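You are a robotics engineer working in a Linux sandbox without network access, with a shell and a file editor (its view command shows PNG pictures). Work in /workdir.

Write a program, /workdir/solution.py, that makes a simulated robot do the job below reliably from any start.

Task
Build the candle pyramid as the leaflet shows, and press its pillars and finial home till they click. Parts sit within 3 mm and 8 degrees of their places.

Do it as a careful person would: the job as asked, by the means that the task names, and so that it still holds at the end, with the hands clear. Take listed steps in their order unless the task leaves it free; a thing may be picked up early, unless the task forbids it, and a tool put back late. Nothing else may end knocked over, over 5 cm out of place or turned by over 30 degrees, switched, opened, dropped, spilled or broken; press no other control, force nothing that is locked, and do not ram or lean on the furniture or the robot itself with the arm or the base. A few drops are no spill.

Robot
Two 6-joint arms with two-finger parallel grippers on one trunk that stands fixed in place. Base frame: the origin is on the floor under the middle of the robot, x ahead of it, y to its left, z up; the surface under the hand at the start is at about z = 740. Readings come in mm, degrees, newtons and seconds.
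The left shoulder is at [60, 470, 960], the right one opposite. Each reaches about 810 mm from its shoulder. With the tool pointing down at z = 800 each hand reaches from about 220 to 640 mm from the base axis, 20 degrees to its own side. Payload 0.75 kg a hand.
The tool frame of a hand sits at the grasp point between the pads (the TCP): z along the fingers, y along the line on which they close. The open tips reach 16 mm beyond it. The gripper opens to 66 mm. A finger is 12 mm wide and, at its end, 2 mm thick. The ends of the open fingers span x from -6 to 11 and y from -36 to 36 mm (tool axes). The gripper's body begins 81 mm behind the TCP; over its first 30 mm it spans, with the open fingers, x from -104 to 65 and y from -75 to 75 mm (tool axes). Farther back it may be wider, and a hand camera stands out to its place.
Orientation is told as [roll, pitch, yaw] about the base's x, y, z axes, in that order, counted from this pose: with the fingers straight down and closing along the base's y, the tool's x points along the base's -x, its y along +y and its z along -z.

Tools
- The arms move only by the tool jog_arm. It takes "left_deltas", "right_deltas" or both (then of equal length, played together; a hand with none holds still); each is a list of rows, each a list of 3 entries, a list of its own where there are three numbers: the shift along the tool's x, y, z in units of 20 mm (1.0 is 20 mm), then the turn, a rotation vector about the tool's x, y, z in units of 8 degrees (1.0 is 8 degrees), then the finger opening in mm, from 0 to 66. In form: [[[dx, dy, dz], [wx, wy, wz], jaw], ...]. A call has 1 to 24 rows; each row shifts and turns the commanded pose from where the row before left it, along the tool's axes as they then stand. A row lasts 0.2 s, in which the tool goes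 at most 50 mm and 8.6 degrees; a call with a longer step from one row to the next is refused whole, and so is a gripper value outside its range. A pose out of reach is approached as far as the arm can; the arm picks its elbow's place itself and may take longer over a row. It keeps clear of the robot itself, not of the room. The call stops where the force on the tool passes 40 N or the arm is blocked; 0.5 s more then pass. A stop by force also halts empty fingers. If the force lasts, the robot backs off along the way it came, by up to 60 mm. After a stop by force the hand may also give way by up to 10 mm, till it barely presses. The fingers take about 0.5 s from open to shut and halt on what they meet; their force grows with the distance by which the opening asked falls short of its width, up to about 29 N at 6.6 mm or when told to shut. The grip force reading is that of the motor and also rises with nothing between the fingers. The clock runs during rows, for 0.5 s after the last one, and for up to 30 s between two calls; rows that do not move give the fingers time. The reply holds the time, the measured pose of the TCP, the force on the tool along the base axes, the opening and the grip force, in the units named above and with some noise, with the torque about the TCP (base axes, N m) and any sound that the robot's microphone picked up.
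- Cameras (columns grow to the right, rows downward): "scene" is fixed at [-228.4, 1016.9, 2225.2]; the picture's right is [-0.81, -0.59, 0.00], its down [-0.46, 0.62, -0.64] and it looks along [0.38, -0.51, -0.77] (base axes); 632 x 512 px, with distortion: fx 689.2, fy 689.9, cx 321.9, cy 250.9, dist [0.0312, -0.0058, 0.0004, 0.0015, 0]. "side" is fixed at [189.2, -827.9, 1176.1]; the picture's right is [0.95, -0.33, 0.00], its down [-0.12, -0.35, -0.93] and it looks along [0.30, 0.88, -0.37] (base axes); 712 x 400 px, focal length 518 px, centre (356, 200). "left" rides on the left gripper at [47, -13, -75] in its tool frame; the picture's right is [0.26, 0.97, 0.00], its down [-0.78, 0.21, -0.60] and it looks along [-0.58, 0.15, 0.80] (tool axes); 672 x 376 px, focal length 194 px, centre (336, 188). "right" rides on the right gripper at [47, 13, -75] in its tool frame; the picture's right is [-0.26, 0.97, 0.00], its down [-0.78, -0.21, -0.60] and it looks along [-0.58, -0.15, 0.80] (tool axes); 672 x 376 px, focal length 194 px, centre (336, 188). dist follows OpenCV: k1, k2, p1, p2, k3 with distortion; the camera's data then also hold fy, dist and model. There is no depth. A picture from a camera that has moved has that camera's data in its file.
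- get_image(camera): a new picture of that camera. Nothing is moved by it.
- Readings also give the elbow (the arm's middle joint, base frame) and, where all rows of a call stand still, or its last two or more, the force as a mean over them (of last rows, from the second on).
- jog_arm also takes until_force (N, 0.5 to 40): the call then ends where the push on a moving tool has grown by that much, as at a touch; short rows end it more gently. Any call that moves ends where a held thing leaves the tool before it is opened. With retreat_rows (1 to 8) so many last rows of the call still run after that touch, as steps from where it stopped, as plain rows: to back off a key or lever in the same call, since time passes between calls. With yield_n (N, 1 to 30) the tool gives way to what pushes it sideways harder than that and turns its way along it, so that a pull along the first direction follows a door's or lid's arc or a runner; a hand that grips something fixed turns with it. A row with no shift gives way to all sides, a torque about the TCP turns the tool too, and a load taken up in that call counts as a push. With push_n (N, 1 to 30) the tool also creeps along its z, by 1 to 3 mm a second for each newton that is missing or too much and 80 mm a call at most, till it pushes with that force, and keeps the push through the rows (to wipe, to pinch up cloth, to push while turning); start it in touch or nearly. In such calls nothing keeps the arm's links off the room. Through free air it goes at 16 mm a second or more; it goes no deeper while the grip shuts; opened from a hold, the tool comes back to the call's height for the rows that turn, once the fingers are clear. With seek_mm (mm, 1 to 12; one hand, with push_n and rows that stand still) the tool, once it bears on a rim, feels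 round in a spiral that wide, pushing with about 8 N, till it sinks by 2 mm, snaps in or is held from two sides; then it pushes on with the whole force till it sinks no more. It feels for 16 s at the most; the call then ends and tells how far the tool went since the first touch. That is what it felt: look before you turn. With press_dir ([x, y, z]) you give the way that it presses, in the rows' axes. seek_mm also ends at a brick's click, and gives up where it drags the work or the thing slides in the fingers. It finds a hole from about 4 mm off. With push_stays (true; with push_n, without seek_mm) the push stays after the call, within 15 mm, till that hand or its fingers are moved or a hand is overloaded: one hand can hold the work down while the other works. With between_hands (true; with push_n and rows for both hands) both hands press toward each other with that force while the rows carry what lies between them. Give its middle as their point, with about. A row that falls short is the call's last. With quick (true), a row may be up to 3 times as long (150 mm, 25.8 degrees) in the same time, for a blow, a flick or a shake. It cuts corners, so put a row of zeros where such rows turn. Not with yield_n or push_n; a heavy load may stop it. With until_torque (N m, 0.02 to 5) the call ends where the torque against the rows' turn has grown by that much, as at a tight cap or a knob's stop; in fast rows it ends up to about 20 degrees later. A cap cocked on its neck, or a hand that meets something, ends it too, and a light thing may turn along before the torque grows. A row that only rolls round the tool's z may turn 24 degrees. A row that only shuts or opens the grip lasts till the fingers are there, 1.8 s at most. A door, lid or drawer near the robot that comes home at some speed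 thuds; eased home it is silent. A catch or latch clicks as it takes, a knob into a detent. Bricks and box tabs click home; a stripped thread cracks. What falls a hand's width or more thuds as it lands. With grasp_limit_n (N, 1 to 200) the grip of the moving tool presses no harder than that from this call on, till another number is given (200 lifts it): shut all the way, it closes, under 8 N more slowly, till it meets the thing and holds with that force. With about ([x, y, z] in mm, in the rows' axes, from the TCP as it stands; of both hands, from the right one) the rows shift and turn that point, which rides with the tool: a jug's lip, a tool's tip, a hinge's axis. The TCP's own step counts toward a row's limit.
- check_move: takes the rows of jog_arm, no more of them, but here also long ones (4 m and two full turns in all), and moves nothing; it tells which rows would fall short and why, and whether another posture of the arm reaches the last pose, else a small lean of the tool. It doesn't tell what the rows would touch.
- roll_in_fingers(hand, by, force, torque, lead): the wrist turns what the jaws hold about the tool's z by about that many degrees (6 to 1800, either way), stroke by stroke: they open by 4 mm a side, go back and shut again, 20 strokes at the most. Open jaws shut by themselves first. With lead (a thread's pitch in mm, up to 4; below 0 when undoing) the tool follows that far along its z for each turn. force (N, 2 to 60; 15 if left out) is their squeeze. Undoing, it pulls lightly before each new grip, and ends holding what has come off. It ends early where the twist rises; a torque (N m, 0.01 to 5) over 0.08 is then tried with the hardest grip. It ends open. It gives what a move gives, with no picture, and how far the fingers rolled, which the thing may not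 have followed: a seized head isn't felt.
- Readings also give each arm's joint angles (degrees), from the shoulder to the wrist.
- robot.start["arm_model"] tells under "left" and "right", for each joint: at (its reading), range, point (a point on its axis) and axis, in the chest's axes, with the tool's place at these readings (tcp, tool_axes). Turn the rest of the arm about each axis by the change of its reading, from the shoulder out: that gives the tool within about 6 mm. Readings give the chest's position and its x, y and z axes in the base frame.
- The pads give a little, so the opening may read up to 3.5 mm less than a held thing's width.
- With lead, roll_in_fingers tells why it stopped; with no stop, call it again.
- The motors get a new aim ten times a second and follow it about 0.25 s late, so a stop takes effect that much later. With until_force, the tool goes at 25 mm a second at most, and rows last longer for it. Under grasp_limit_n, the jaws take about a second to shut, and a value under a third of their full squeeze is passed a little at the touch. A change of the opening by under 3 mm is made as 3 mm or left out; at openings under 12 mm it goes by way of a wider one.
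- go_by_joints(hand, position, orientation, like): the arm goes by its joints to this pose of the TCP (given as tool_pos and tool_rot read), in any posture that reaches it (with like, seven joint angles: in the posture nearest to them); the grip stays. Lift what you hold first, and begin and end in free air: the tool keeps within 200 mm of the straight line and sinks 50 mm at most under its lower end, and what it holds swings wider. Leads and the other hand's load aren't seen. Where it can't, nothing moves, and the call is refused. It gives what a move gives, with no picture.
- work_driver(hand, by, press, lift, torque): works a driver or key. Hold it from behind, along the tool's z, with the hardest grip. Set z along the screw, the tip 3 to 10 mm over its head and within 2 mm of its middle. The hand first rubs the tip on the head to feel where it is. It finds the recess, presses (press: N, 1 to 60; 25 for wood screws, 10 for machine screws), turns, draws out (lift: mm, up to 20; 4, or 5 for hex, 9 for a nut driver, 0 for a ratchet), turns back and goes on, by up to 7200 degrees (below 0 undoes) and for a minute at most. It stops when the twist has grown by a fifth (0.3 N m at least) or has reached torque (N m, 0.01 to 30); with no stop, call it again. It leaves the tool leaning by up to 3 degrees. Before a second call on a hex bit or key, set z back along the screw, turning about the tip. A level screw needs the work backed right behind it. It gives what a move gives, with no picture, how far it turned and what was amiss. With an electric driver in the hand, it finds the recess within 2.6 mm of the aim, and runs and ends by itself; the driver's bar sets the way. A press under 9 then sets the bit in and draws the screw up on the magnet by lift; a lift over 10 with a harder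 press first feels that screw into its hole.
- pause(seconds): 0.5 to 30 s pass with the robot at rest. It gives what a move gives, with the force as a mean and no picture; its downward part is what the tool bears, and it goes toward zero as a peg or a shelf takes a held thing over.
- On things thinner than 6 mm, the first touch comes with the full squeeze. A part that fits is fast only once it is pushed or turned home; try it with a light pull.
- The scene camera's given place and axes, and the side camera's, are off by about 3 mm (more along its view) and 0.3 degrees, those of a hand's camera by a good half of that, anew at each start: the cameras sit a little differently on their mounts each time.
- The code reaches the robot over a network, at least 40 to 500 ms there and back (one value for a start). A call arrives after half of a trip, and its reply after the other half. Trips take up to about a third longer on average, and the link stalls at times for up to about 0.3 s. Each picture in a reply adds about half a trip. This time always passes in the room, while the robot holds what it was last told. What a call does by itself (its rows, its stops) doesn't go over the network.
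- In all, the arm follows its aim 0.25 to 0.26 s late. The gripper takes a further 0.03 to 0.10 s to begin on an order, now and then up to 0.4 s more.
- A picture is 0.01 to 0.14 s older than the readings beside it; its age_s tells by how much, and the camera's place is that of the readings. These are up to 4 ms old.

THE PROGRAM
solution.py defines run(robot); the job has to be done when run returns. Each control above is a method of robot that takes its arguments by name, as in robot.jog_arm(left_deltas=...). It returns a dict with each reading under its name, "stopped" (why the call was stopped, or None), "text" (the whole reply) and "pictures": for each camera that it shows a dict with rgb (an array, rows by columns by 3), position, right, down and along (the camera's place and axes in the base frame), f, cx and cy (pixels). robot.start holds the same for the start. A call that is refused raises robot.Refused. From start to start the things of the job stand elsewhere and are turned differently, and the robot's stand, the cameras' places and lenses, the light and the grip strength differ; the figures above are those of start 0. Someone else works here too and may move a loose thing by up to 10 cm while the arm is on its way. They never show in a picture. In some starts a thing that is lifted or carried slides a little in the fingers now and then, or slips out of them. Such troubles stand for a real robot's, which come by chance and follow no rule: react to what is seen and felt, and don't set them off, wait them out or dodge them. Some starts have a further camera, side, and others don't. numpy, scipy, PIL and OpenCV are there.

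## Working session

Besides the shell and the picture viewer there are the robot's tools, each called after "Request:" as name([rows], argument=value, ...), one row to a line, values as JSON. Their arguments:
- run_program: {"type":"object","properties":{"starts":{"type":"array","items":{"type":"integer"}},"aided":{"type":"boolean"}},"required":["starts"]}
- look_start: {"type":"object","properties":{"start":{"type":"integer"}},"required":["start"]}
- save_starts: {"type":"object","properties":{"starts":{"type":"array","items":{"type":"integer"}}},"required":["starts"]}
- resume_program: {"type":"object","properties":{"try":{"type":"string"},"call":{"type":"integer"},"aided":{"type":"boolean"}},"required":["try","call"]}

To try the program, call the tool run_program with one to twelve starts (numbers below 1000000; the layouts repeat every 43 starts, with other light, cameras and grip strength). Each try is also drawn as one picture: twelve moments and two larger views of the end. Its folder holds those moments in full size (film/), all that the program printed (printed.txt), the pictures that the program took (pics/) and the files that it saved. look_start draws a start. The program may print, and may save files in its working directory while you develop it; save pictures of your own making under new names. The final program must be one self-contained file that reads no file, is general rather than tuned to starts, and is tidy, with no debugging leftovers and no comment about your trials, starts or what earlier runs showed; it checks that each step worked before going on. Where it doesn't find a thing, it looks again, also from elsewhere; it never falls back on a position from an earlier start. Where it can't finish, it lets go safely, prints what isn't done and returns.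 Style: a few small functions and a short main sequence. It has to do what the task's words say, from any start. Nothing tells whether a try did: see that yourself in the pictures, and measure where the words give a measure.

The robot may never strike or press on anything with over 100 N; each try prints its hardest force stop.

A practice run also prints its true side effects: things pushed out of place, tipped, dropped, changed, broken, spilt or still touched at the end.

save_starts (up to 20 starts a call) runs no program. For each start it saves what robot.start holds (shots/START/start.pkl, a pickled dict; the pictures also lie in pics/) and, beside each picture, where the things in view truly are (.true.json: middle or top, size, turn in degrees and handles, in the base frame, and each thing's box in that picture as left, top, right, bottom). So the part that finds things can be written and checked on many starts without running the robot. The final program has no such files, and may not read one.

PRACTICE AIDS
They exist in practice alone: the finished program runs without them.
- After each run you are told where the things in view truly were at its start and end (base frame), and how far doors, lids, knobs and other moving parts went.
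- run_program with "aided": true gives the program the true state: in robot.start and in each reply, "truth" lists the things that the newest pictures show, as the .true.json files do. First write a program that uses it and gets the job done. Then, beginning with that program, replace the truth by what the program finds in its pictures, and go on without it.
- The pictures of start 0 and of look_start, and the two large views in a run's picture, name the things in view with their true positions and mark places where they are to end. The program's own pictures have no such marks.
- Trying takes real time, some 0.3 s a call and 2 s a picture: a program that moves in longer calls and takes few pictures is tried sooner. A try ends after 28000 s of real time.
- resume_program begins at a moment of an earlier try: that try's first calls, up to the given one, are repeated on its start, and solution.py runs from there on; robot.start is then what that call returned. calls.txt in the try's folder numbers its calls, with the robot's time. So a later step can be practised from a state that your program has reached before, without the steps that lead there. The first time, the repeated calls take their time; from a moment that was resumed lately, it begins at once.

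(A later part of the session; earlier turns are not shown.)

```bash
cd /workdir; sed -n 1,290p src/p9_skills.py
```

```text
# ---------------------------------------------------------------- picking and placing

IN_HAND = (0.8, 0.3, 0.8, 1.2, 2.5, 1.2)
SLIP = (4, 0.4, 6, 3, 12, 3)
PLAY = {"base": (1.2, 1.2, 0, 0, 0, 0.8), "turntable": (0.2, 0.2, 0.1, 0.5, 0.5, 7), "pillar": (0, 0, 0, 0.3, 0.3, 0),
        "yoke": (0.6, 0.6, 0.1, 0.3, 0.3, 0.3), "hub": (0.3, 0.3, 0.1, 1, 1, 7)}
STANDING = ("turntable", "hub", "yoke", "candle")
EMPTY = 1.5
PECKS = [(0, 0), (0, 0), (1, 0), (-1, 0), (0, 1), (0, -1), (2, 0), (-2, 0)]
PRESS_FORCES = (8, 14, 20, 25, 30, 34)


def close_in(shop, plan, part):
    """Bring the open fingers round a part under the camera's eye."""
    arm, grip = plan.arm, plan.grip
    arm.work = part
    shop.travel(arm, exits(part.T @ grip.T)[0], grip.opening)
    for distance in (16, 0):
        view = shop.look(arm)
        log("  near", part.kind, view.scores.get(part), step_between(arm.tool.T, part.T @ grip.T))  #dev
        if distance and shop.turn_round(view, part):
            raise Trouble("it lies the other way round")
        if not shop.track(view, part):
            raise Trouble("it isn't where it was", part)
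        arm.grip = grip
        arm.slide(part.T @ grip.T @ shift(0, 0, -distance))
    for allowed in (1.6, 2.2):
        if np.linalg.norm(apply(inverse(arm.tool.T), (part.T @ grip.T)[:3, 3]) * (0.8, 1.2, 0.7)) > allowed:
            arm.slide(part.T @ grip.T)
    log("  close", step_between(np.eye(4), inverse(arm.tool.T) @ part.T @ grip.T))  #dev


def back_off(arm):
    """Open the fingers and draw them back."""
    arm.set_opening(arm.grip.opening)
    arm.held = arm.grip = None
    arm.slide(exits(arm.tool.T)[0])


def pick(shop, plan, part):
    """Grip a part and lift it."""
    arm, grip, stand, rest = plan.arm, plan.grip, part.parent, part.local
    if not arm:
        raise Trouble("no grip would do", part)
    close_in(shop, plan, part)
    arm.set_opening(0)
    log("  width", arm.width, arm.grip.width)  #dev
    if arm.width < EMPTY or abs(arm.width + 1 - grip.width) > 3.5 * grip.play:
        raise Trouble("the grip missed")
    start, pads = arm.tool.T, arm.tool.T @ grip.pads
    aside = (inverse(pads) @ part.T @ grip.T @ grip.pads)[1, 3]
    lift = max(LIFT, ENTRY[part.kind] + 10) if shop.one("base") in part.lineage()[1:] else LIFT
    T = shift(*-aside * pads[:3, 1]) @ part.T @ grip.T @ inverse(grip.held)
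    shop.settle(part, arm.tool, T, np.multiply(IN_HAND, grip.play), pads)
    arm.held, part.seat = part, None
    arm.slide(shift(0, 0, lift) @ start, 90, free=False)
    view = watch(shop, arm)
    if stand and not shop.track(view, stand) and pooled(view.scores, shop.family(stand))[1] < 0.12:
        arm.slide(start, 40, free=False)
        shop.settle(part, stand, stand.T @ rest, np.multiply(NUDGE, 0.3))
        arm.held = None
        raise Trouble("its stand came along", part)


def give_up_hold(arm, reason):
    """Stop the step; the held part has to be laid down and gripped anew."""
    arm.grip = arm.grip.but(rough=True)
    raise Trouble(reason)


def watch(shop, arm, target=None):
    """Look at the held part and at what it is going onto; follow it if it has slid in the fingers."""
    part, pads = arm.held, arm.tool.T @ arm.grip.pads
    shop.belief.loosen(part, np.multiply(IN_HAND, 0.2), pads)
    before = part.local  #dev
    view = shop.look(arm)
    if arm.width < EMPTY:
        raise Trouble("it slipped out of the fingers")
    if not shop.confirm(view, part, SLIP, pads) and not find_in_hand(shop, view) and target:
        give_up_hold(arm, "it has shifted in the fingers")
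    if target and target.kind == "hub" and view.scores.get(target, (0,))[0] < 2 * SEEN:
        give_up_hold(arm, "it hides the hub")
    log("  held", view.scores.get(part), step_between(before @ shift(*part.shape.middle), part.local @ shift(*part.shape.middle)), arm.width, view.scores.get(target))  #dev
    if target and not shop.track(view, target):
        raise Trouble(f"the {target.kind} isn't where it was", target)
    return view


def watch_across(shop, arm):
    """Let the other hand's camera tell how far the held part is from this hand's camera."""
    part, pads = arm.held, arm.tool.T @ arm.grip.pads
    shop.belief.loosen(part, IN_HAND, pads)
    before = inverse(shop.one("base").T) @ part.T  #dev
    with contextlib.suppress(Trouble):
        view = shop.look_across(arm, part.T[:3, 3] + 5 * UP)
        if view:
            shop.confirm(view, part, SLIP, pads)
            d = step_between(shop.one("base").T @ before, part.T); sight = unit((part.T[:3, 3] - arm.camera.T[:3, 3]) * [1, 1, 0]); M = np.array([sight, np.cross(UP, sight), UP])  #dev
            log("  ACROSS", part.kind, view.scores.get(part), M @ d[:3], M @ d[3:])  #dev


def find_in_hand(shop, view):
    """Find a held part again that has slid or swung far in the fingers."""
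    arm, part = view.arm, view.arm.held
    pads = arm.tool.T @ arm.grip.pads
    swings = [turn("y", angle) for angle in (0, 20, -20, 45, -45)] + [turn("x", angle) for angle in (20, -20)]
    for drop, swing in itertools.product((0, 8, 16), swings):
        T = shift(0, 0, -drop) @ pads @ swing @ inverse(pads) @ part.T
        if shop.try_moved(view, part, inverse(part.T) @ T, SLIP, pads):
            return True
    return False


def carry(shop, arm, places, target):
    """Bring the held part over the place that suits the hold best; returns its index and the part's turn there."""
    part = arm.held
    height = ENTRY[part.kind] + HOVER if target else LIFT
    visits = Visits(arm, arm.grip.but(T=inverse(part.local)), part, equal_poses(part, places), height)
    end = visits.best(shop.obstacles(part))[1]
    if end is None:
        return None
    k = min(range(len(places)), key=lambda k: np.linalg.norm(places[k][:3, 3] - end[:3, 3]))
    log("  carry", k, arm.joints_for(end @ inverse(part.local)).round())  #dev
    shop.travel(arm, end @ shift(0, 0, height) @ inverse(part.local))
    watch(shop, arm, target)
    return k, inverse(places[k]) @ end


def thread(shop, arm, target, place, mouth, last):
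    """Get the held part into the mouth of a hole that lies this high over its place, in light pecks.

    A peck goes down in stages, each with the lag that shows a block. Through the last mouth it goes to the bottom.
    """
    part, felt = arm.held, 0.0
    stages = [(4, 2.6), (8.5, 3.5)] if mouth > 12 else [(4, 2.6)]
    stages += [(mouth + 2.5, 8 if part.kind in PRESS_GRIPS else 6)] * last

    def move(aim, speed=80, free=False):
        """Move the part's foot to this offset from the mouth; returns by how much it misses that."""
        goal = shift(*aim) @ place() @ shift(0, 0, mouth)
        if np.linalg.norm((goal - part.T)[:2, 3]) > 7:
            raise Trouble("its place has moved")
        arm.slide(goal @ inverse(part.local), speed, free)
        log("  at", aim, step_between(goal, part.T), arm.force)  #dev
        return part.T[:3, 3] - goal[:3, 3]
    for peck, (ahead, across) in enumerate(PECKS):
        sight = unit((part.T[:3, 3] - arm.camera.T[:3, 3]) * [1, 1, 0])
        aim = ahead * sight + across * np.cross(UP, sight) + felt * UP
        for tries, height in enumerate((7, 3.5, 3, 2.6, 2.6, 2.6)):
            miss = move(aim + UP * height, free=height + mouth > ENTRY[part.kind])
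            if tries < 2:
                watch(shop, arm, target)
                if not tries and peck in (1, 4) + DEV.get("across", ()):
                    watch_across(shop, arm)
                miss = (part.T - place() @ shift(0, 0, mouth))[:3, 3] - aim
            if tries and np.linalg.norm(miss[:2]) < 0.45 + 0.1 * tries:
                break
        if all(move(aim - UP * depth, 40)[2] < lag for depth, lag in stages):
            return
        felt = float(np.clip((part.T - place())[2, 3] - mouth - 0.3, 0, 3.5))
        log("  BLOCKED", part.kind, (ahead, across), round((part.T - place())[2, 3] - mouth, 1))  #dev
        unsettle(shop)
    raise Trouble("it doesn't go in")


def let_go(shop, arm):
    """Leave the held part where it is taken to be; returns whether it is then seen there."""
    part, arm.held = arm.held, None
    back_off(arm)
    view = shop.look(arm)
    seen = shop.track(view, part)
    log("  left", view.scores.get(part), seen)  #dev
    return seen


def unsettle(shop):
    """Allow for the pyramid having been moved a little by a touch."""
    for body in shop.family(shop.one("base")):
        shop.belief.loosen(body, PLAY.get(body.kind, np.zeros(6)))


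def holder(shop, part):
    return next((arm for arm in shop.arms if arm.held is part), None)


def set_down(shop, part, places):
    """Take a part to one of some places on the table."""
    if not holder(shop, part):
        pick(shop, plan_transfer(shop.arms, part, places, shop.obstacles(part)), part)
    arm = holder(shop, part)
    chosen = carry(shop, arm, places, None)
    if not chosen:
        raise Trouble("there is no place to put it down")
    place = places[chosen[0]] @ chosen[1]
    arm.slide(shift(0, 0, 6) @ place @ inverse(part.local), 80)
    arm.slide(shift(0, 0, -3) @ place @ inverse(part.local), 40, free=False)
    if part.kind in SUPPORTS:
        shop.settle(part, None, laid_flat(part.T), np.multiply(FLAT, 0.3))
    else:
        shop.settle(part, None, part.T, (1, 1, 1, 3, 3, 3), shift(*part.middle))
    if not let_go(shop, arm):
        raise Trouble("it didn't stay where it was put", part)


def resting_places(shop, part):
    """Poses in which a part could be put down, well clear of the other things."""
    xy = np.mgrid[300:620:20, -480:481:20].reshape(2, -1).T
    others = np.vstack([apply(body.T, body.shape.skin(8)[0]) for body in shop.bodies if body is not part])
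    room = cKDTree(others[others[:, 2] > BOARD_Z + 1, :2]).query(xy)[0] - part.shape.radius
    ways = 0.9 * part.shape.radius * (np.array(list(np.ndindex(3, 3))) - 1)
    floors = [floor_heights(shop.bodies, xy + way) for way in ways]
    room[(np.ptp(floors, axis=0) > 0) | (floors[4] > BOARD_Z) | ~shop.on_table(xy, part.shape.radius + 15)] = -1
    worth = np.minimum(room, 50) + np.minimum(np.linalg.norm(xy - shop.one("base").T[:2, 3], axis=1), 260) / 3
    worth -= np.linalg.norm(xy - part.middle[:2], axis=1) / 15 + np.abs(xy[:, 0] - 420) / 10
    places = []
    for _ in range(3):
        k = np.where(room > 4, worth, -np.inf).argmax()
        places += [shift(*xy[k], floors[4][k]) @ T for T in resting_poses(part.kind, 45) if room[k] > 4]
        room[np.linalg.norm(xy - xy[k], axis=1) < 90] = -1
    if part.kind == "vane":
        return [T for T in places if T[2, 1] < -0.95 or T[2, 2] > 0.6]
    return [T for T in places if (T[2, 2] > 0.99) == (part.kind in STANDING) or part.kind == "finial"]


def plan_aside(shop, part, places, *more):
    """The best plan for laying a part in one of some places, by any grip, if these further things stood in the way."""
    obstacles = Obstacles([body for body in shop.bodies if body is not part] + list(more))
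    return plan_transfer(shop.arms, part, places, obstacles, GRIPS[part.kind] + ROUGH_GRIPS.get(part.kind, []))


def lay_handier(shop, part, seats):
    """Lay a part down so that it can better be taken to a seat; returns whether there was such a way."""
    obstacles, places = shop.obstacles(*shop.all(part.kind)), resting_places(shop, part)
    costs = np.array([plan_transfer(shop.arms, Body(part.kind, T), seats, obstacles).cost for T in places])
    handy = [T for T, cost in zip(places, costs) if cost < min(costs.min() + 1.5, AWKWARD)]
    for options in (handy, places) if handy else ():
        plan = plan_aside(shop, part, options)
        log("  handier", len(options), "of", len(places), costs.min().round(1), round(plan.cost, 2), plan.arm and plan.grip.width)  #dev
        if plan.cost < (AWKWARD + 2 if options is handy else np.inf):
            pick(shop, plan, part)
            set_down(shop, part, options)
            return True
    return False


def stand_up(shop, part):
    """Stand a lying part on its foot, or else lay it handier for that."""
    places = [T for T in resting_places(shop, part) if T[2, 2] > 0.99]
    plan = plan_aside(shop, part, places)
    log("  stand up", round(plan.cost, 2), plan.arm and (plan.arm.side, (plan.grip.T @ plan.grip.pads)[:3, 3], plan.grip.T[:3, 2]))  #dev
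    if plan.cost < AWKWARD or not lay_handier(shop, part, places):
        pick(shop, plan, part)
        set_down(shop, part, places)


def hemmed_in(shop, part):
    """Whether a loose part can be taken now, but hardly once the pyramid stands beside it."""
    base = shop.one("base")
    if part.parent or np.linalg.norm(part.middle - base.middle) > 240:
        return False
    places = resting_places(shop, part)
    now, later = (plan_aside(shop, part, places, *more).cost for more in ([], [Body("pyramid", base.T)]))
    return later > max(now + 2, AWKWARD)


def lay_aside(shop, part):
    """Lay a part somewhere that is well clear of the other things."""
    places = resting_places(shop, part)
    if not holder(shop, part):
        pick(shop, plan_aside(shop, part, places), part)
    set_down(shop, part, places)


# ---------------------------------------------------------------- the pyramid

AWKWARD, TRIES = 7.0, 8
SEAT = 15.8
YOKE_TOP = TABLE_Z + SEAT + 124
SEATS = {
    "turntable": ("base", [shift(0, 0, SEAT)]),
    "fir": ("turntable", [shift(0, 0, PLATE) @ FIGURE_SOCKETS[0]]),
    "toadstool": ("turntable", [shift(0, 0, PLATE) @ FIGURE_SOCKETS[1]]),
    "snowman": ("turntable", [shift(0, 0, PLATE) @ FIGURE_SOCKETS[2]]),
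    "candle": ("base", [shift(*at, SEAT) for at in CUPS]),
    "pillar": ("base", [shift(*at, SEAT) for at in PILLAR_SOCKETS]),
    "yoke": ("base", [shift(0, 0, SEAT + 114)]),
    "spindle": ("turntable", [shift(0, 0, PLATE)]),
    "hub": ("spindle", [shift(0, 0, 121.7)]),
    "vane": ("hub", [shift(0, 0, 19) @ slot for slot in SLOTS]),
    "finial": ("hub", [shift(0, 0, 19)]),
```

```bash
cd /workdir; sed -n 290,570p src/p9_skills.py; cat lib.py; cat dev16.py
```

```text
    "finial": ("hub", [shift(0, 0, 19)]),
}


def seat_pose(shop, kind, k):
    """Where a part of this kind belongs, as the things that hold it now stand."""
    parent, seats = SEATS[kind]
    T = shop.one(parent).T @ seats[k]
    if kind == "yoke":
        a, b = (apply(pillar.T, UP * 114) for pillar in sorted(shop.all("pillar"), key=lambda pillar: pillar.seat))
        return shift(*(a + b) / 2) @ turn("z", bearing(a - b))
    if kind == "spindle":
        axis = apply(shop.one("yoke").T, UP * 5) - T[:3, 3]
        return pose(T[:3, 3], Rotation.align_vectors([axis], [T[:3, 2]])[0].as_matrix() @ T[:3, :3])
    return T


def free_seats(shop, kind):
    return [k for k in range(len(SEATS[kind][1])) if all(part.seat != k for part in shop.all(kind))]


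def sits(shop, part, k):
    """Whether a part is where it belongs."""
    x, y, z = apply(inverse(seat_pose(shop, part.kind, k)), part.T[:3, 3])
    tilt = angle_between(seat_pose(shop, part.kind, k)[:3, 2], part.T[:3, 2])
    log("SITS", part.kind, np.array([x, y, z, tilt]))  #dev
    return math.hypot(x, y) < 2.5 and z < (5 if part.kind in PRESS_GRIPS else 2.5) and tilt < 6.5


def best_plan(shop, parts):
    """The part that is best taken to a free seat next, and the plan for it."""
    seats = [seat_pose(shop, parts[0].kind, k) for k in free_seats(shop, parts[0].kind)]
    plans = [(part, plan_transfer(shop.arms, part, seats, shop.obstacles(part))) for part in parts]
    return min(plans, key=lambda option: option[1].cost)


def turn_rotor(shop, parts):
    """Turn the rotor so that one of these vanes can be put in; returns whether there was such a way."""
    hub = shop.one("hub")
    vanes = [vane for vane in shop.all("vane") if vane.seat is not None]
    for angle in (30, -30, 60, -60, 90, -90, 120, -120) if vanes else ():
        with turned_by(hub, angle):
            if best_plan(shop, parts)[1].cost > AWKWARD:
                continue
        step = float(np.clip(angle, -60, 60))
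        spin = hub.T @ turn("z", step) @ inverse(hub.T)
        plans = [(vane, plan_transfer(shop.arms, vane, [spin @ vane.T], shop.obstacles(*vanes), ROOT_GRIPS))
                 for vane in vanes]
        vane, plan = min(plans, key=lambda option: option[1].cost)
        log("  rotor", angle, plan.cost)  #dev
        if plan.arm:
            close_in(shop, plan, vane)
            arm = plan.arm
            arm.set_opening(plan.grip.width + 4)
            arc = [hub.T @ turn("z", share * step) @ vane.local @ plan.grip.T for share in np.linspace(0, 1, 9)[1:]]
            arm.follow([arm.joints_for(T) for T in arc], 40, free=False)
            hub.local = hub.local @ turn("z", step)
            unsettle(shop)
            back_off(arm)
            shop.track(shop.look(arm), hub)
            return True
    return False


def take_next(shop, parts):
    """Pick up one of these like parts, or else make one handier to take; returns whether there was a way."""
    kind = parts[0].kind
    part, plan = best_plan(shop, parts)
    log("PLAN", kind, plan.arm and plan.arm.side, round(plan.cost, 2), *([(plan.grip.T @ plan.grip.pads)[:3, 3], plan.grip.T[:3, 2], plan.arm.joints_for(part.T @ plan.grip.T).round()] if plan.arm else []))  #dev
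    if plan.cost > AWKWARD:
        seats = [seat_pose(shop, kind, k) for k in (range(6) if kind == "vane" else free_seats(shop, kind))]
        if (kind == "vane" and turn_rotor(shop, parts)) or any(lay_handier(shop, other, seats) for other in parts):
            return True
    if plan.arm:
        pick(shop, plan, part)
    return plan.arm is not None


def put_in(shop, arm):
    """Put the held part into a free seat, or else lay it down."""
    part, entry = arm.held, ENTRY[arm.held.kind]
    target, free = shop.one(SEATS[part.kind][0]), free_seats(shop, part.kind)
    chosen = not arm.grip.rough and carry(shop, arm, [seat_pose(shop, part.kind, k) for k in free], target)
    if not chosen:
        return lay_aside(shop, part)
    k, spin = free[chosen[0]], chosen[1]

    def place():
        return seat_pose(shop, part.kind, k) @ spin
    if part.kind == "spindle":
        thread(shop, arm, shop.one("yoke"), place, entry, last=False)
    thread(shop, arm, target, place, 19.5 if part.kind == "spindle" else entry, last=True)
    proud = 1.5 * (part.kind in PRESS_GRIPS and not part.clicked)
    lean = 0.4 if part.kind in ("spindle", "yoke") else 1.5
    shop.settle(part, shop.one("yoke") if part.kind == "spindle" else target, place() @ shift(0, 0, proud),
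                (0.4, 0.4, 1 + proud / 2, lean, lean, lean), place() @ shift(0, 0, entry))
    unsettle(shop)
    if not let_go(shop, arm):
        raise Trouble("it didn't stay in its place", part)
    if not sits(shop, part, k):
        raise Trouble("it doesn't sit right")
    part.seat = k


def fit_part(shop, parts):
    """Put one of these like parts into its place, unless it is there already."""
    if not any(arm.held for arm in shop.arms):
        for part, k in itertools.product(parts, free_seats(shop, parts[0].kind)):
            if shop.one("base") in part.lineage() and sits(shop, part, k):
                part.seat = k
                return
        lying = [part for part in parts if part.T[2, 2] < 0.9]
        if lying and lying[0].kind == "finial":
            stand_up(shop, lying[0])
        elif not any(take_next(shop, some) for some in (lying, [part for part in parts if part not in lying]) if some):
            raise Trouble("no grip would do", parts[0])
    for arm in shop.arms:
        if arm.held:
            put_in(shop, arm)


def press_home(shop, part):
    """Press a pillar or the finial down till it clicks."""
    plan = plan_transfer(shop.arms, part, [part.T], shop.obstacles(part), PRESS_GRIPS[part.kind])
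    log("PRESS", part.kind, plan.arm and plan.arm.side, round(plan.cost, 2), *([plan.grip.T[:3, 2], plan.arm.joints_for(part.T @ plan.grip.T).round()] if plan.arm else []))  #dev
    if not plan.arm:
        raise Trouble("no grip would do")
    arm = plan.arm
    close_in(shop, plan, part)
    shop.belief.loosen(part, (0.4, 0.4, 2, 1, 1, 0))
    unsettle(shop)
    arm.set_opening(0 if part.kind == "pillar" else 5)
    log("  width", arm.width)  #dev
    if arm.width > EMPTY:
        arm.push_down(PRESS_FORCES, 9)
    back_off(arm)
    shop.track(shop.look(arm), part)
    sits(shop, part, part.seat)  #dev
    if not part.clicked:
        raise Trouble("it didn't click")


def base_spot(shop):
    """A place for the base that both arms reach well, and that is clear of the other things."""
    xy = np.mgrid[330:600:6, -120:140:6].reshape(2, -1).T
    xy = xy[shop.on_table(xy, 102)]
    cost = sum((np.maximum(np.linalg.norm(xy - SHOULDERS[side][:2], axis=1) - easy, 0) / 50) ** 2
               for side, easy in (("left", 520), ("right", 560)))
    for body in shop.bodies:
        if body.kind != "base":
            gap = cKDTree(apply(body.T, body.shape.skin(8)[0])[:, :2]).query(xy)[0] - 98
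            cost += np.where(gap < 8, 100, 0 if body.kind in SUPPORTS else np.maximum(60 - gap, 0) / 20)
    return xy[cost.argmin()]


def place_base(shop, base):
    """Stand the base where both arms can build on it."""
    spot = base_spot(shop)
    if holder(shop, base) or np.linalg.norm(base.T[:2, 3] - spot) > 15 or abs(bearing(base.T[:3, 0]) % 180 - 135) > 25:
        set_down(shop, base, [shift(*spot, TABLE_Z) @ turn("z", yaw) for yaw in (-45, -33, -57)])
    base.seat = 0


def next_step(shop):
    """The first step of the leaflet that isn't done: its name, a function and what that works on."""
    base = shop.one("base")
    if len(shop.family(base)) == 1:
        if base.seat is None:
            return "the base", place_base, base
        for part in shop.all("vane") + shop.all("finial") if not holder(shop, shop.one("turntable")) else ():
            if holder(shop, part) or hemmed_in(shop, part):
                return "making room for the pyramid", lay_aside, part
    for kind in SEATS:
        if kind in DEV.get("skip", ()):  #dev
            continue  #dev
        loose = [part for part in shop.all(kind) if part.seat is None]
        for part in shop.all(kind):
            if kind in PRESS_GRIPS and part.seat is not None and not part.clicked:
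                return f"the click of {kind} {len(shop.all(kind)) - len(loose)}", press_home, part
        if loose:
            return f"{kind} {len(shop.all(kind)) - len(loose) + 1}", fit_part, loose
    return None


def recover(shop, suspect):
    """Get the hands clear after some trouble, and look for what may have got lost."""
    suspects = [suspect] if suspect else []
    for arm in shop.arms:
        with contextlib.suppress(Trouble):
            if arm.held and arm.width < EMPTY:
                suspects.append(arm.held)
                shop.lose(arm.held)
                arm.held = None
            if arm.held:
                threaded = arm.held.kind == "spindle" and np.linalg.norm((arm.held.T - shop.one("base").T)[:2, 3]) < 20
                arm.slide(shift(0, 0, max(25, threaded * (YOKE_TOP + 12 - arm.held.T[2, 3]))) @ arm.tool.T, 80, free=False)
            elif arm.grip:
                back_off(arm)
    for body in suspects:
        shop.look_again(body)


def build(shop):
    """Work through the leaflet; returns the name of the step that couldn't be done, if any."""
    tries = collections.Counter()
    while step := next_step(shop):
        name, action, subject = step
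        tries[name] += 1
        dev_step(shop, name)  #dev
        if tries[name] > TRIES or not shop.find_missing():
            return name
        try:
            action(shop, subject)
        except Trouble as trouble:
            log("TROUBLE", name, trouble)  #dev
            recover(shop, trouble.suspect)
    return None


def inspect(shop):
    """Look at the pyramid from all round; returns the parts that aren't seen in their places."""
    parts = [body for body in shop.things if body.kind in SEATS and body.seat is not None]
    shares = collections.defaultdict(list)
    for view in shop.look_at(shop.one("base").T[:3, 3] + UP * 110, 210, shop.arms):
        for kind in ("turntable", "hub"):
            shop.track(view, shop.one(kind))
        for part, (count, share) in matches(view, shop.around(view.arm), parts).items():
            shares[part] += [share] if count >= SEEN else []
    log("INSPECT", [(part.kind, np.round(shares[part], 2)) for part in parts])  #dev
    return [part for part in parts if max(shares[part], default=1) < BORNE_OUT or not sits(shop, part, part.seat)]


def mend(shop):
    """Put back small parts that have come out of place; returns what is still amiss, if anything."""
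    amiss = inspect(shop)
    if amiss and all(part.kind in ("fir", "toadstool", "snowman", "candle", "vane") for part in amiss):
        for part in amiss:
            part.seat = None
            shop.look_again(part)
        if undone := build(shop):
            return undone
        amiss = inspect(shop)
    return ", ".join(f"the seat of a {part.kind}" for part in amiss)


def clear_hands(shop):
    """Lay down what is still held, and take the hands away."""
    for arm in shop.arms:
        with contextlib.suppress(Trouble):
            if arm.held:
                lay_aside(shop, arm.held)
        with contextlib.suppress(Trouble):
            if arm.grip:
                back_off(arm)
        with contextlib.suppress(Trouble):
            shop.go(arm, own_side(arm, *PARKED))


def find_things(shop):
    """Survey the table, if need be again from elsewhere; returns whether that worked."""
    for offset in ((0, 0, 0, 0, 0), (-20, 30, 30, 10, 5)):
        with contextlib.suppress(Trouble):
            shop.survey(offset)
            return shop.find_missing()
    return False


def run(robot):
    shop = Workshop(robot)
    undone = build(shop) or mend(shop) if find_things(shop) else "finding all the parts"
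    clear_hands(shop)
    print(f"Not done: {undone}, and what comes after." if undone else "The pyramid is built.")
import re,copy,collections,contextlib,math,numpy as np,cv2,json,os,itertools,functools,glob
from scipy.spatial.transform import Rotation
from scipy.spatial import cKDTree
cv2.setNumThreads(1)
G=globals()
def src(n): return open(os.environ.get('SRC','/workdir/src')+'/'+n).read()
def _ex(n): exec(compile(src(n).replace('~','') if n.endswith('txt') else src(n),'/workdir/src/'+n,'exec'),G)
for n in ('p1_geo.py','p2_shapes.py','p3_parts.txt'): _ex(n)
SOLIDS['other finger']=mirrored(SOLIDS['finger'])
SHAPES={k:Shape(v) for k,v in SOLIDS.items()}
PIXEL_OFFSET=0.5
RGB=np.array([(150,172,150),(85,45,25),(205,175,105),(205,195,150),(200,195,188),(160,30,25),(25,80,35),(170,120,30),(45,30,15),(22,22,20)],float)
LIGHTNESS=np.log(RGB.mean(1))
COLOURS=json.load(open('/workdir/colours.json'))
for n in sorted(os.listdir(os.environ.get('SRC','/workdir/src'))):
    if n>'p3z' and n.endswith('.py'): _ex(n)
COLOUR_FIT=colour_table()
DEV=dict(R=None,quiet=False)
def log(*a):
    R=DEV['R']
    if R: R.pr(*a)
    elif not DEV['quiet']: print(*a)
def dev_look(shop,arm,view,doubted):
    R=DEV['R']
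    if R:
        R.note(what='look',side=arm.side,T=view.T.copy(),gain=arm.gain,bodies=[(b.kind,b.T.copy(),view.scores.get(b),b is arm.held) for b in shop.bodies+arm.fingers],q=arm.q.copy(),tool=arm.tool.T.copy())
        d=[(b.kind,int(view.scores[b][0]),round(float(view.scores[b][1]),2)) for b in doubted if 'finger' not in b.kind]
        if d: R.pr('   doubted',*d)
np.set_printoptions(precision=2,suppress=True,linewidth=200,legacy='1.25')
import pickle
def dev_follow(arm,error,heading,free):
    R=DEV['R']
    if R:
        R.note(what='go',side=arm.side,error=error,q=arm.q.copy(),aim=arm.aim.copy(),heading=heading,trim=arm.trim.copy(),free=free,held=arm.held and arm.held.kind)
        if free and (arm.astray or abs(error).max()>1.5): R.pr('  astray',error)
def dev_step(shop,name):
    R=DEV['R'];log('STEP',name)
    if R:
        for a in shop.arms:a.robot=None
        pickle.dump(shop,open(f'ck{R.n}.pkl','wb'))
        for a in shop.arms:a.robot=R
import sys; sys.path.insert(0,'/workdir')
import lib
from lib import *
from rec import Rec
import traceback,time
_step=lib.dev_step
def step(shop,name):
    _step(shop,name)
    if time.time()-DEV['R'].t0>DEV['limit']: raise TimeoutError
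lib.G['dev_step']=step
def near(shop,body,d):
    for v in shop.look_at(body.middle,d):
        log('NEAR',body.kind,v.scores.get(body),shop.track(v,body))
def bench(shop):
    hub=shop.one('hub');shop.one('base').seat=0
    V=[v for v in shop.all('vane') if v.parent]
    near(shop,V[0],120);near(shop,shop.one('finial'),105)
    xy=np.mgrid[320:560:10,-100:420:10].reshape(2,-1).T
    P=np.vstack([apply(b.T,b.shape.skin(8)[0]) for b in shop.bodies if b is not hub]);room=cKDTree(P[P[:,2]>BOARD_Z+1,:2]).query(xy)[0]
    F=[floor_heights(shop.bodies,xy+w) for w in 30*(np.array(list(np.ndindex(3,3)))-1)]
    room[(np.ptp(F,axis=0)>0)|~shop.on_table(xy,45)]=0
    k=(np.minimum(room,115)-np.linalg.norm(xy-(400,150),axis=1)/15).argmax();log('HUB TO',xy[k],room[k])
    try: set_down(shop,hub,[shift(*xy[k],F[4][k])])
    except Trouble as t: log('TROUBLE hub',t);recover(shop,t.suspect)
    def nxt(shop):
        f=shop.one('finial');done=sum(v.seat is not None for v in shop.all('vane'))
        lying=sum(v.seat is None and v.T[2,2]<.97 for v in shop.all('vane'))
        if (done<2 or lying and done<3) and not DEV.get('novane'): return f'vane {done+1}',fit_part,[v for v in shop.all('vane') if v.seat is None]
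        if f.seat is None:
            if f.T[2,2]>.9 and not DEV.get('seen') and not holder(shop,f): DEV['seen']=1;near(shop,f,110)
            return 'finial 1',fit_part,[f]
        if not f.clicked: return 'click',press_home,f
    lib.G['next_step']=nxt;lib.G['TRIES']=5
    if (r:=lib.build(shop)) and r.startswith('vane'):
        log('GIVING UP',r);DEV['novane']=1;lib.clear_hands(shop)
        for b in list(shop.missing): shop.missing.remove(b);shop.things.remove(b)
        lib.build(shop)
_jog=Arm.jog
def jog(a,aims):
    if a.held and a.held.kind=='base' and len(aims)>6 and DEV.get('film'):
        try: _jog(a,aims[:5]);a.picture();_jog(a,aims[5:6]);a.picture();_jog(a,aims[6:])
        finally:
            for c in (a.side,'scene','side'):
                with contextlib.suppress(Exception): a.robot.get_image(camera=c)
    else: _jog(a,aims)
Arm.jog=jog
def run(robot):
    R=DEV['R']=Rec(robot);start=int(os.getcwd().split('start')[-1])
    DEV['skip']=[];DEV['limit']=27*60;DEV['across']=(0,)
    try:
        shop=Workshop(R);find_things(shop)
        if start in (259,295,272,271):
            DEV['film']=start in (259,295)
            if start in (272,271): DEV['skip']=['fir','toadstool','snowman']+['candle']*(start==272)
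            lib.build(shop)
        else: bench(shop)
    except Exception: R.pr(traceback.format_exc())
    print('ok',R.t)
```

```bash
cd /workdir; cat /tmp/sh.py; cat rec.py; cat ba.py | head -150; cat /tmp/lg
```

```text
import sys;sys.path.insert(0,'/workdir')
from vt import *
from rec import records
import pickle,time,lib
@functools.cache
def looks(run):
    out={};pic=None
    for r in records(run):
        if r['name']=='get_image': pic=list(r['reply']['pictures'].values())[0]
        if r['name']=='note' and r['what']=='look':
            v=View(pic,r['gain']);v.T=r['T'];v.note=r;v.bodies=[Body(k,T) for k,T,_,_ in r['bodies']];v.sc=[s for _,_,s,_ in r['bodies']];out[r['n']]=v
    return out
def draw(v,k=2,box=None,gamma=.7,label=''):
    want=[i for i,s in enumerate(v.sc) if s is not None];E=Edges(v,v.bodies,want)
    tr=soft_match(*E.evidence(v),np.zeros(len(E.uv)),.8)[1]
    im=overlay(v,E,k,box,np.clip(tr*1.5,0,1),gamma);cv2.putText(im,label,(5,20),0,.7,(0,255,255),2);return im
def show(items,k=1.6,box=(40,376,100,572),n=2,name='a'):
    cv2.imwrite(f'/workdir/v/{name}.png',grid([draw(looks(run)[c],k,box,label=f'{run[-7:]} {c}') for run,c in items],n))
if __name__=='__main__':
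    run=sys.argv[1];show([(f'{run}_start{s}',c) for s,c in eval(sys.argv[2])],*eval(sys.argv[3]) if len(sys.argv)>3 else ())
import pickle,time,os,sys
class Rec:
    """records every call to log.pk"""
    def __init__(s,robot):
        s.robot=robot;s.start=robot.start;s.Refused=robot.Refused;s.part=0;s.f=open('log00.pk','wb');s.n=0;s.t=robot.start.get('t',0);s.t0=time.time();s.put(dict(name='start',reply=dict(robot.start)))
        s.out=open('out.txt','w')
    def put(s,x):
        if s.f.tell()>15e6: s.f.close();s.part+=1;s.f=open('log%02d.pk'%s.part,'wb')
        pickle.dump(x,s.f);s.f.flush()
    def pr(s,*a): print('[%d %.0f %.0f]'%(s.n,s.t,time.time()-s.t0),*a,file=s.out,flush=True)
    def note(s,**k): s.put(dict(name='note',n=s.n,**k))
    def __getattr__(s,name):
        def call(**k):
            try: r=getattr(s.robot,name)(**k)
            except s.Refused as e:
                s.pr('REFUSED',name,e);s.put(dict(name=name,args=k,refused=str(e)));raise
            s.n+=1;s.t=r.get('t',s.t);s.put(dict(name=name,args=k,reply=dict(r),n=s.n))
            x=[l for l in r['text'].split('\n') if not l.startswith(('left_','right_','chest','t:','left joints','right joints','stops so far'))]
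            if name!='get_image' and (x or r['stopped']): s.pr('>>',r['stopped'],*x)
            return r
        return call
def records(run):
    import glob
    for name in sorted(glob.glob(f'/workdir/runs/{run}/log*.pk')):
        f=open(name,'rb')
        while 1:
            try: yield pickle.load(f)
            except (EOFError,pickle.UnpicklingError): break
from vt import *
import lib,time,sys
PAT=re.compile(r'(-?\d+\.?\d*)~')
class Par:
    def __init__(s):
        s.text=src('p3_parts.txt');s.v=np.array([float(x) for x in PAT.findall(s.text)]);c=iter(range(999))
        s.code=compile(PAT.sub(lambda m:'P_[%d]'%next(c),s.text),'x','exec');s.v0=s.v.copy()
    def solids(s,v):
        g=dict(lib.G,P_=v);exec(s.code,g);S=g['SOLIDS'];S['other finger']=mirrored(S['finger']);return S
    def build(s):
        S=s.solids(s.v)
        for k in S: SHAPES[k]=Shape(S[k])
        s.d={k:{} for k in S}
        for j in range(len(s.v)):
            v=s.v.copy();v[j]+=1e-4;S2=s.solids(v)
            for k in S:
                if any(np.abs(a[1]-b[1]).max()>0 for a,b in zip(S[k],S2[k])): s.d[k][j]=((Shape(S2[k]).edges[:,:2]-SHAPES[k].edges[:,:2])/1e-4).astype('f4')
    def save(s):
        c=iter(s.v);open('/workdir/src/p3_parts.txt','w').write(PAT.sub(lambda m:('%.1f'%next(c)).replace('.0','')+'~',s.text))
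def getview(x):
    v=View(x['pic'],x.get('gain',1));v.T=x['T'];return v
def bodies_of(x,S,M):
    B=S[x['scene']];F=fingers(x['T']@M[x['mount']],x['w']);return B+F
def iterate(X,S,M,M0,par,sig,shape=True,prior=1.0,damp=1.0):
    par.build();n=len(par.v);idx={}
    for k,B in S.items():
        for i,b in enumerate(B): idx[k,i]=n;n+=6
    for k in M: idx[k]=n;n+=6
    H=np.zeros((n,n));g=np.zeros(n);back=[];tot=[]
    for x in X:
        v=getview(x);B=bodies_of(x,S,M)
        for b in B:b.shape=SHAPES[b.kind]
        nb=len(B)-2;E=Edges(v,B,list(range(len(B))))
        tool=v.T@M[x['mount']]
        E.keep(((E.body>=nb)|(E.owner<nb).all(1)))
        off,st=E.evidence(v);miss,w=soft_match(off,st,np.zeros(len(off)),sig);pull=E.pull(v)
        cols=[];Js=[]
        Jc=-E.jacobian(v,v.T[:3,3])*(E.body<nb)[:,None];Jp=np.zeros((len(w),len(par.v)))
        for i in np.unique(E.body):
            m=E.body==i;b=B[i];ei=E.source[m,0].astype(int);al=E.source[m,1:];pl=pull[m]@b.T[:3,:3]
            if shape:
                for j,d in par.d[b.kind].items(): Jp[m,j]=((d[ei,0]*(1-al)+d[ei,1]*al)*pl).sum(1)
            if i<nb: Js.append(E.jacobian(v,b.T[:3,3])*m[:,None]);cols+=range(idx[x['scene'],i],idx[x['scene'],i]+6)
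        Jm=E.jacobian(v,v.T[:3,3])*(E.body>=nb)[:,None];Jm=np.c_[Jm[:,:3]@v.T[:3,:3],Jm[:,3:]@v.T[:3,:3]]
        w=w*np.where(E.body>=nb,np.where(apply(inverse(tool),E.points)[:,2]>-30,.3,.03),1)
        w=w*np.clip(220/E.depth,0,1)**2;Jp*=(E.depth<330)[:,None]
        J=np.hstack([Jp]+Js+[Jm]);cols=np.r_[np.arange(len(par.v)),cols,idx[x['mount']]+np.arange(6)].astype(int)
        W=np.diag(1/np.array([8,8,8,3,3,3.])**2);A=(Jc*w[:,None]).T@Jc;x['H']=A.copy();A+=W;Bc=(Jc*w[:,None]).T@J;gc=(Jc*w[:,None]).T@miss-W@step_between(x['T0'],x['T'])
        Ai=np.linalg.inv(A);H[np.ix_(cols,cols)]+=(J*w[:,None]).T@J-Bc.T@Ai@Bc;g[cols]+=(J*w[:,None]).T@miss-Bc.T@Ai@gc
        back.append((Ai,Bc,gc,cols));m=E.body<nb;x['q']=w[m].mean() if m.any() else 0;x['n']=m.sum();tot.append((w[m].sum(),m.sum(),(w*miss**2)[m].sum()))
    k=len(par.v);H[np.arange(k),np.arange(k)]+=prior*4;g[:k]-=(par.v-par.v0)*.5
    for key,B in S.items():
        for i,b in enumerate(B):
            a=idx[key,i];W=np.diag(20/np.array(b.sig,float)**2);H[a:a+6,a:a+6]+=W;g[a:a+6]-=W@step_between(b.T0,b.T)
    for key in M:
        a=idx[key];W=np.diag(100/np.array([1.5,1.5,1.5,.2,.2,.2])**2);H[a:a+6,a:a+6]+=W;g[a:a+6]-=W@mstep(M0[key],M[key])
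    d=np.linalg.solve(H,g)*damp;par.v+=np.clip(d[:k],-np.maximum(.12*np.abs(par.v),.2),np.maximum(.12*np.abs(par.v),.2));par.info=np.diag(H)[:k]
    for key,B in S.items():
        for i,b in enumerate(B): b.T=nudged(b.T,d[idx[key,i]:idx[key,i]+6])
    for key in M: M[key]=nudged(np.eye(4),d[idx[key]:idx[key]+6])@M[key]
    for x,(Ai,Bc,gc,cols) in zip(X,back): x['T']=nudged(x['T'],Ai@(gc*damp-Bc@d[cols]))
    t=np.sum(tot,0);print('sig',sig,'inl %.3f rms %.3f'%(t[0]/t[1],np.sqrt(t[2]/t[0])),'dpar %.2f'%np.abs(d[:k]).max(),flush=True)
def mstep(A,B): return step_between(np.eye(4),B@inverse(A))
def setup(B):
    for b in B:
        b.T0=b.T.copy()
        b.sig={'right board':(3,3,.001,.001,.001,1),'left board':(3,3,.001,.001,.001,1),'base':(.3,.3,.001,.001,.001,.5),'turntable':(.3,.3,.01,.05,.05,1),'hub':(.3,.3,.01,.01,.01,2),
          'candle':(.5,.5,.01,.2,.2,.01),'pillar':(3,3,.01,1,1,.01),'spindle':(3,3,.01,2,2,.01),'yoke':(.3,.3,.01,.05,.05,.3),'vane':(2,2,.5,1,1,1)}.get(b.kind,(.4,.4,.01,.1,.1,.01))
    return B
def dump(X,S,M,M0): pickle.dump(([{k:v for k,v in x.items() if k!='pic'} for x in X],{k:[{a:v for a,v in vars(b).items() if a!='shape'} for b in B] for k,B in S.items()},M,M0),open('/workdir/ba.pkl','wb'))
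def undump():
    X,S,M,M0=pickle.load(open('/workdir/ba.pkl','rb'));C={}
    for x in X:
        if x['run'] not in C:C[x['run']]=runpics(x['run'])
        x['pic']=C[x['run']][x['i']]
    for k in S:
        B=[]
        for d in S[k]: b=Body(d['kind'],d['T']);b.__dict__.update(d);B.append(b)
        S[k]=B
    return X,S,M,M0
#!/bin/bash
# lg run start from to [extra filter]
awk -v a=$3 -v b=$4 '{n=substr($1,2)+0; if(n>=a&&n<=b) print}' /workdir/runs/$1_start$2/out.txt | grep -v "None stops so far: [0-9]*$${5:+\\|$5}" | sed 's/^\[\([0-9]*\) [0-9]* [0-9]*\]/\1/;s/  */ /g;s/\[ /[/g;s/ \]/]/g;s/\(0\.[0-9][0-9]\)[0-9]*/\1/g' | cut -c1-${W:-170}
```

```bash
cd /workdir; for s in 5 9 12; do echo == $s; grep -E "STEP|TROUBLE|handier|PLAN|NEAR|BLOCK|SITS|width|GIVING" runs/016_start$s/printed.txt | cut -c1-150 | head -70; done
```

```text
== 5
== 9
== 12
```

```bash
cd /workdir; for s in 5 9 12; do echo == $s; grep -E "STEP|TROUBLE|handier|PLAN|NEAR|BLOCK|SITS|width|GIVING" runs/016_start$s/out.txt | sed 's/^\[\([0-9]*\) [0-9]* [0-9]*\]/\1/;s/  */ /g' | cut -c1-130 | head -64; done
```

```text
== 5
27 NEAR vane (144, 0.7569357257004374) True
29 NEAR vane (136, 0.7147517531235326) True
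31 NEAR vane (114, 0.6971426191407941) True
33 NEAR finial (60, 0.5124528572538326) True
35 NEAR finial (53, 0.5115190946871944) True
37 NEAR finial (52, 0.4869117953675352) True
44 width 52.5 54.2
53 STEP vane 1
53 PLAN vane None inf
53 handier 15 of 48 2.2 3.23 18.3
59 width 18.0 18.3
68 TROUBLE vane 1 it didn't stay where it was put
70 STEP vane 1
70 PLAN vane None inf
70 handier 15 of 48 2.2 2.77 18.3
76 width 17.7 18.3
85 STEP vane 1
85 PLAN vane None inf
85 handier 16 of 48 2.2 2.33 18.3
91 width 17.7 18.3
100 STEP vane 1
100 PLAN vane None inf
100 handier 16 of 48 2.2 2.33 18.3
106 width 17.9 18.3
115 STEP vane 1
115 PLAN vane None inf
115 handier 16 of 48 2.2 2.58 18.3
121 width 17.9 18.3
130 TROUBLE vane 1 it didn't stay where it was put
132 STEP vane 1
132 GIVING UP vane 1
134 STEP finial 1
141 width 14.5 14.8
153 NEAR finial (51, 0.5722744374516614) True
155 NEAR finial (43, 0.4249230434943059) True
157 NEAR finial (50, 0.5225311806308187) True
157 STEP finial 1
157 PLAN finial left 0.46 [-0. 0. 32.5] [-0.33 -0.33 -0.88] [-64. 54. 61. 5. 38. -4.]
166 width 14.3 14.8
183 SITS finial [-0.43 -0.27 2.88 0.64]
183 STEP click
190 width 8.2
193 TROUBLE click stopped in row 3 (left hand): the held thing left the tool; the commanded pose is now the measured one
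== 9
27 NEAR vane (125, 0.716597534244097) True
29 NEAR vane (134, 0.7166088848081319) True
31 NEAR vane (116, 0.7066504115461756) True
33 NEAR finial (63, 0.565081388443441) True
35 NEAR finial (50, 0.5006836078621862) True
37 NEAR finial (56, 0.40272221124710267) True
43 width 52.4 54.2
52 STEP vane 1
52 PLAN vane left 3.22 [ 8. -0. 12.] [-0.21 0.43 -0.88] [-18. 52. 69. 32. 44. -24.]
58 width 4.0 5
70 BLOCKED vane (0, 0) 2.0
77 BLOCKED vane (0, 0) 2.0
84 BLOCKED vane (1, 0) 1.1
90 BLOCKED vane (-1, 0) 0.9
100 BLOCKED vane (0, 1) 0.7
105 BLOCKED vane (0, -1) 0.7
111 BLOCKED vane (2, 0) 0.7
118 BLOCKED vane (-2, 0) 0.7
118 TROUBLE vane 1 it doesn't go in
119 STEP vane 1
131 BLOCKED vane (0, 0) -6.1
139 BLOCKED vane (0, 0) -5.7
146 BLOCKED vane (1, 0) -5.0
152 BLOCKED vane (-1, 0) 0.5
158 BLOCKED vane (0, 1) 0.5
169 BLOCKED vane (0, -1) -5.8
171 TROUBLE vane 1 its place has moved
172 STEP vane 1
175 TROUBLE vane 1 the hub isn't where it was
182 STEP vane 1
282 GIVING UP vane 1
291 STEP finial 1
== 12
27 NEAR vane (149, 0.7112773640050143) True
29 NEAR vane (136, 0.6939987028353419) True
31 NEAR vane (113, 0.6666509328086324) True
33 NEAR finial (65, 0.48215988650238456) True
35 NEAR finial (63, 0.5628370178214234) True
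37 NEAR finial (54, 0.5108240054582437) True
43 width 52.8 54.2
52 STEP vane 1
52 PLAN vane left 5.91 [13. 0. 12.] [-0.21 0.43 -0.88] [ -4. 31. 138. -69. 49. -106.]
61 width 6.7 5
74 BLOCKED vane (0, 0) 0.9
83 BLOCKED vane (0, 0) 0.5
95 SITS vane [-0.27 0.22 0.22 0.83]
95 STEP vane 2
95 PLAN vane None inf
95 handier 16 of 48 2.2 2.45 18.3
102 width 18.0 18.3
111 STEP vane 2
111 PLAN vane None inf
111 handier 16 of 48 2.3 2.39 18.3
117 width 17.7 18.3
126 STEP vane 2
126 PLAN vane None inf
126 handier 16 of 48 2.3 3.91 18.3
133 width 18.0 18.3
142 STEP vane 2
142 PLAN vane None inf
142 handier 16 of 48 2.3 2.32 18.3
148 width 17.7 18.3
157 STEP vane 2
157 PLAN vane None inf
157 handier 16 of 48 2.3 4.42 18.3
165 width 17.7 18.3
174 STEP vane 2
174 GIVING UP vane 2
176 STEP finial 1
182 width 14.2 14.8
194 NEAR finial (34, 0.5921911841454323) True
196 NEAR finial (43, 0.4006644531852806) True
198 NEAR finial (49, 0.5679623386504061) True
198 STEP finial 1
198 PLAN finial left 0.74 [ 0. 0. 32.5] [-0.14 -0.31 -0.94] [-66. 46. 76. -2. 37. 4.]
206 width 14.2 14.8
221 SITS finial [ 0. -0.08 2.32 0.34]
221 STEP click
228 width 6.4
229 TROUBLE click stopped in row 2 (left hand): the held thing left the tool; the commanded pose is now the measured one
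```

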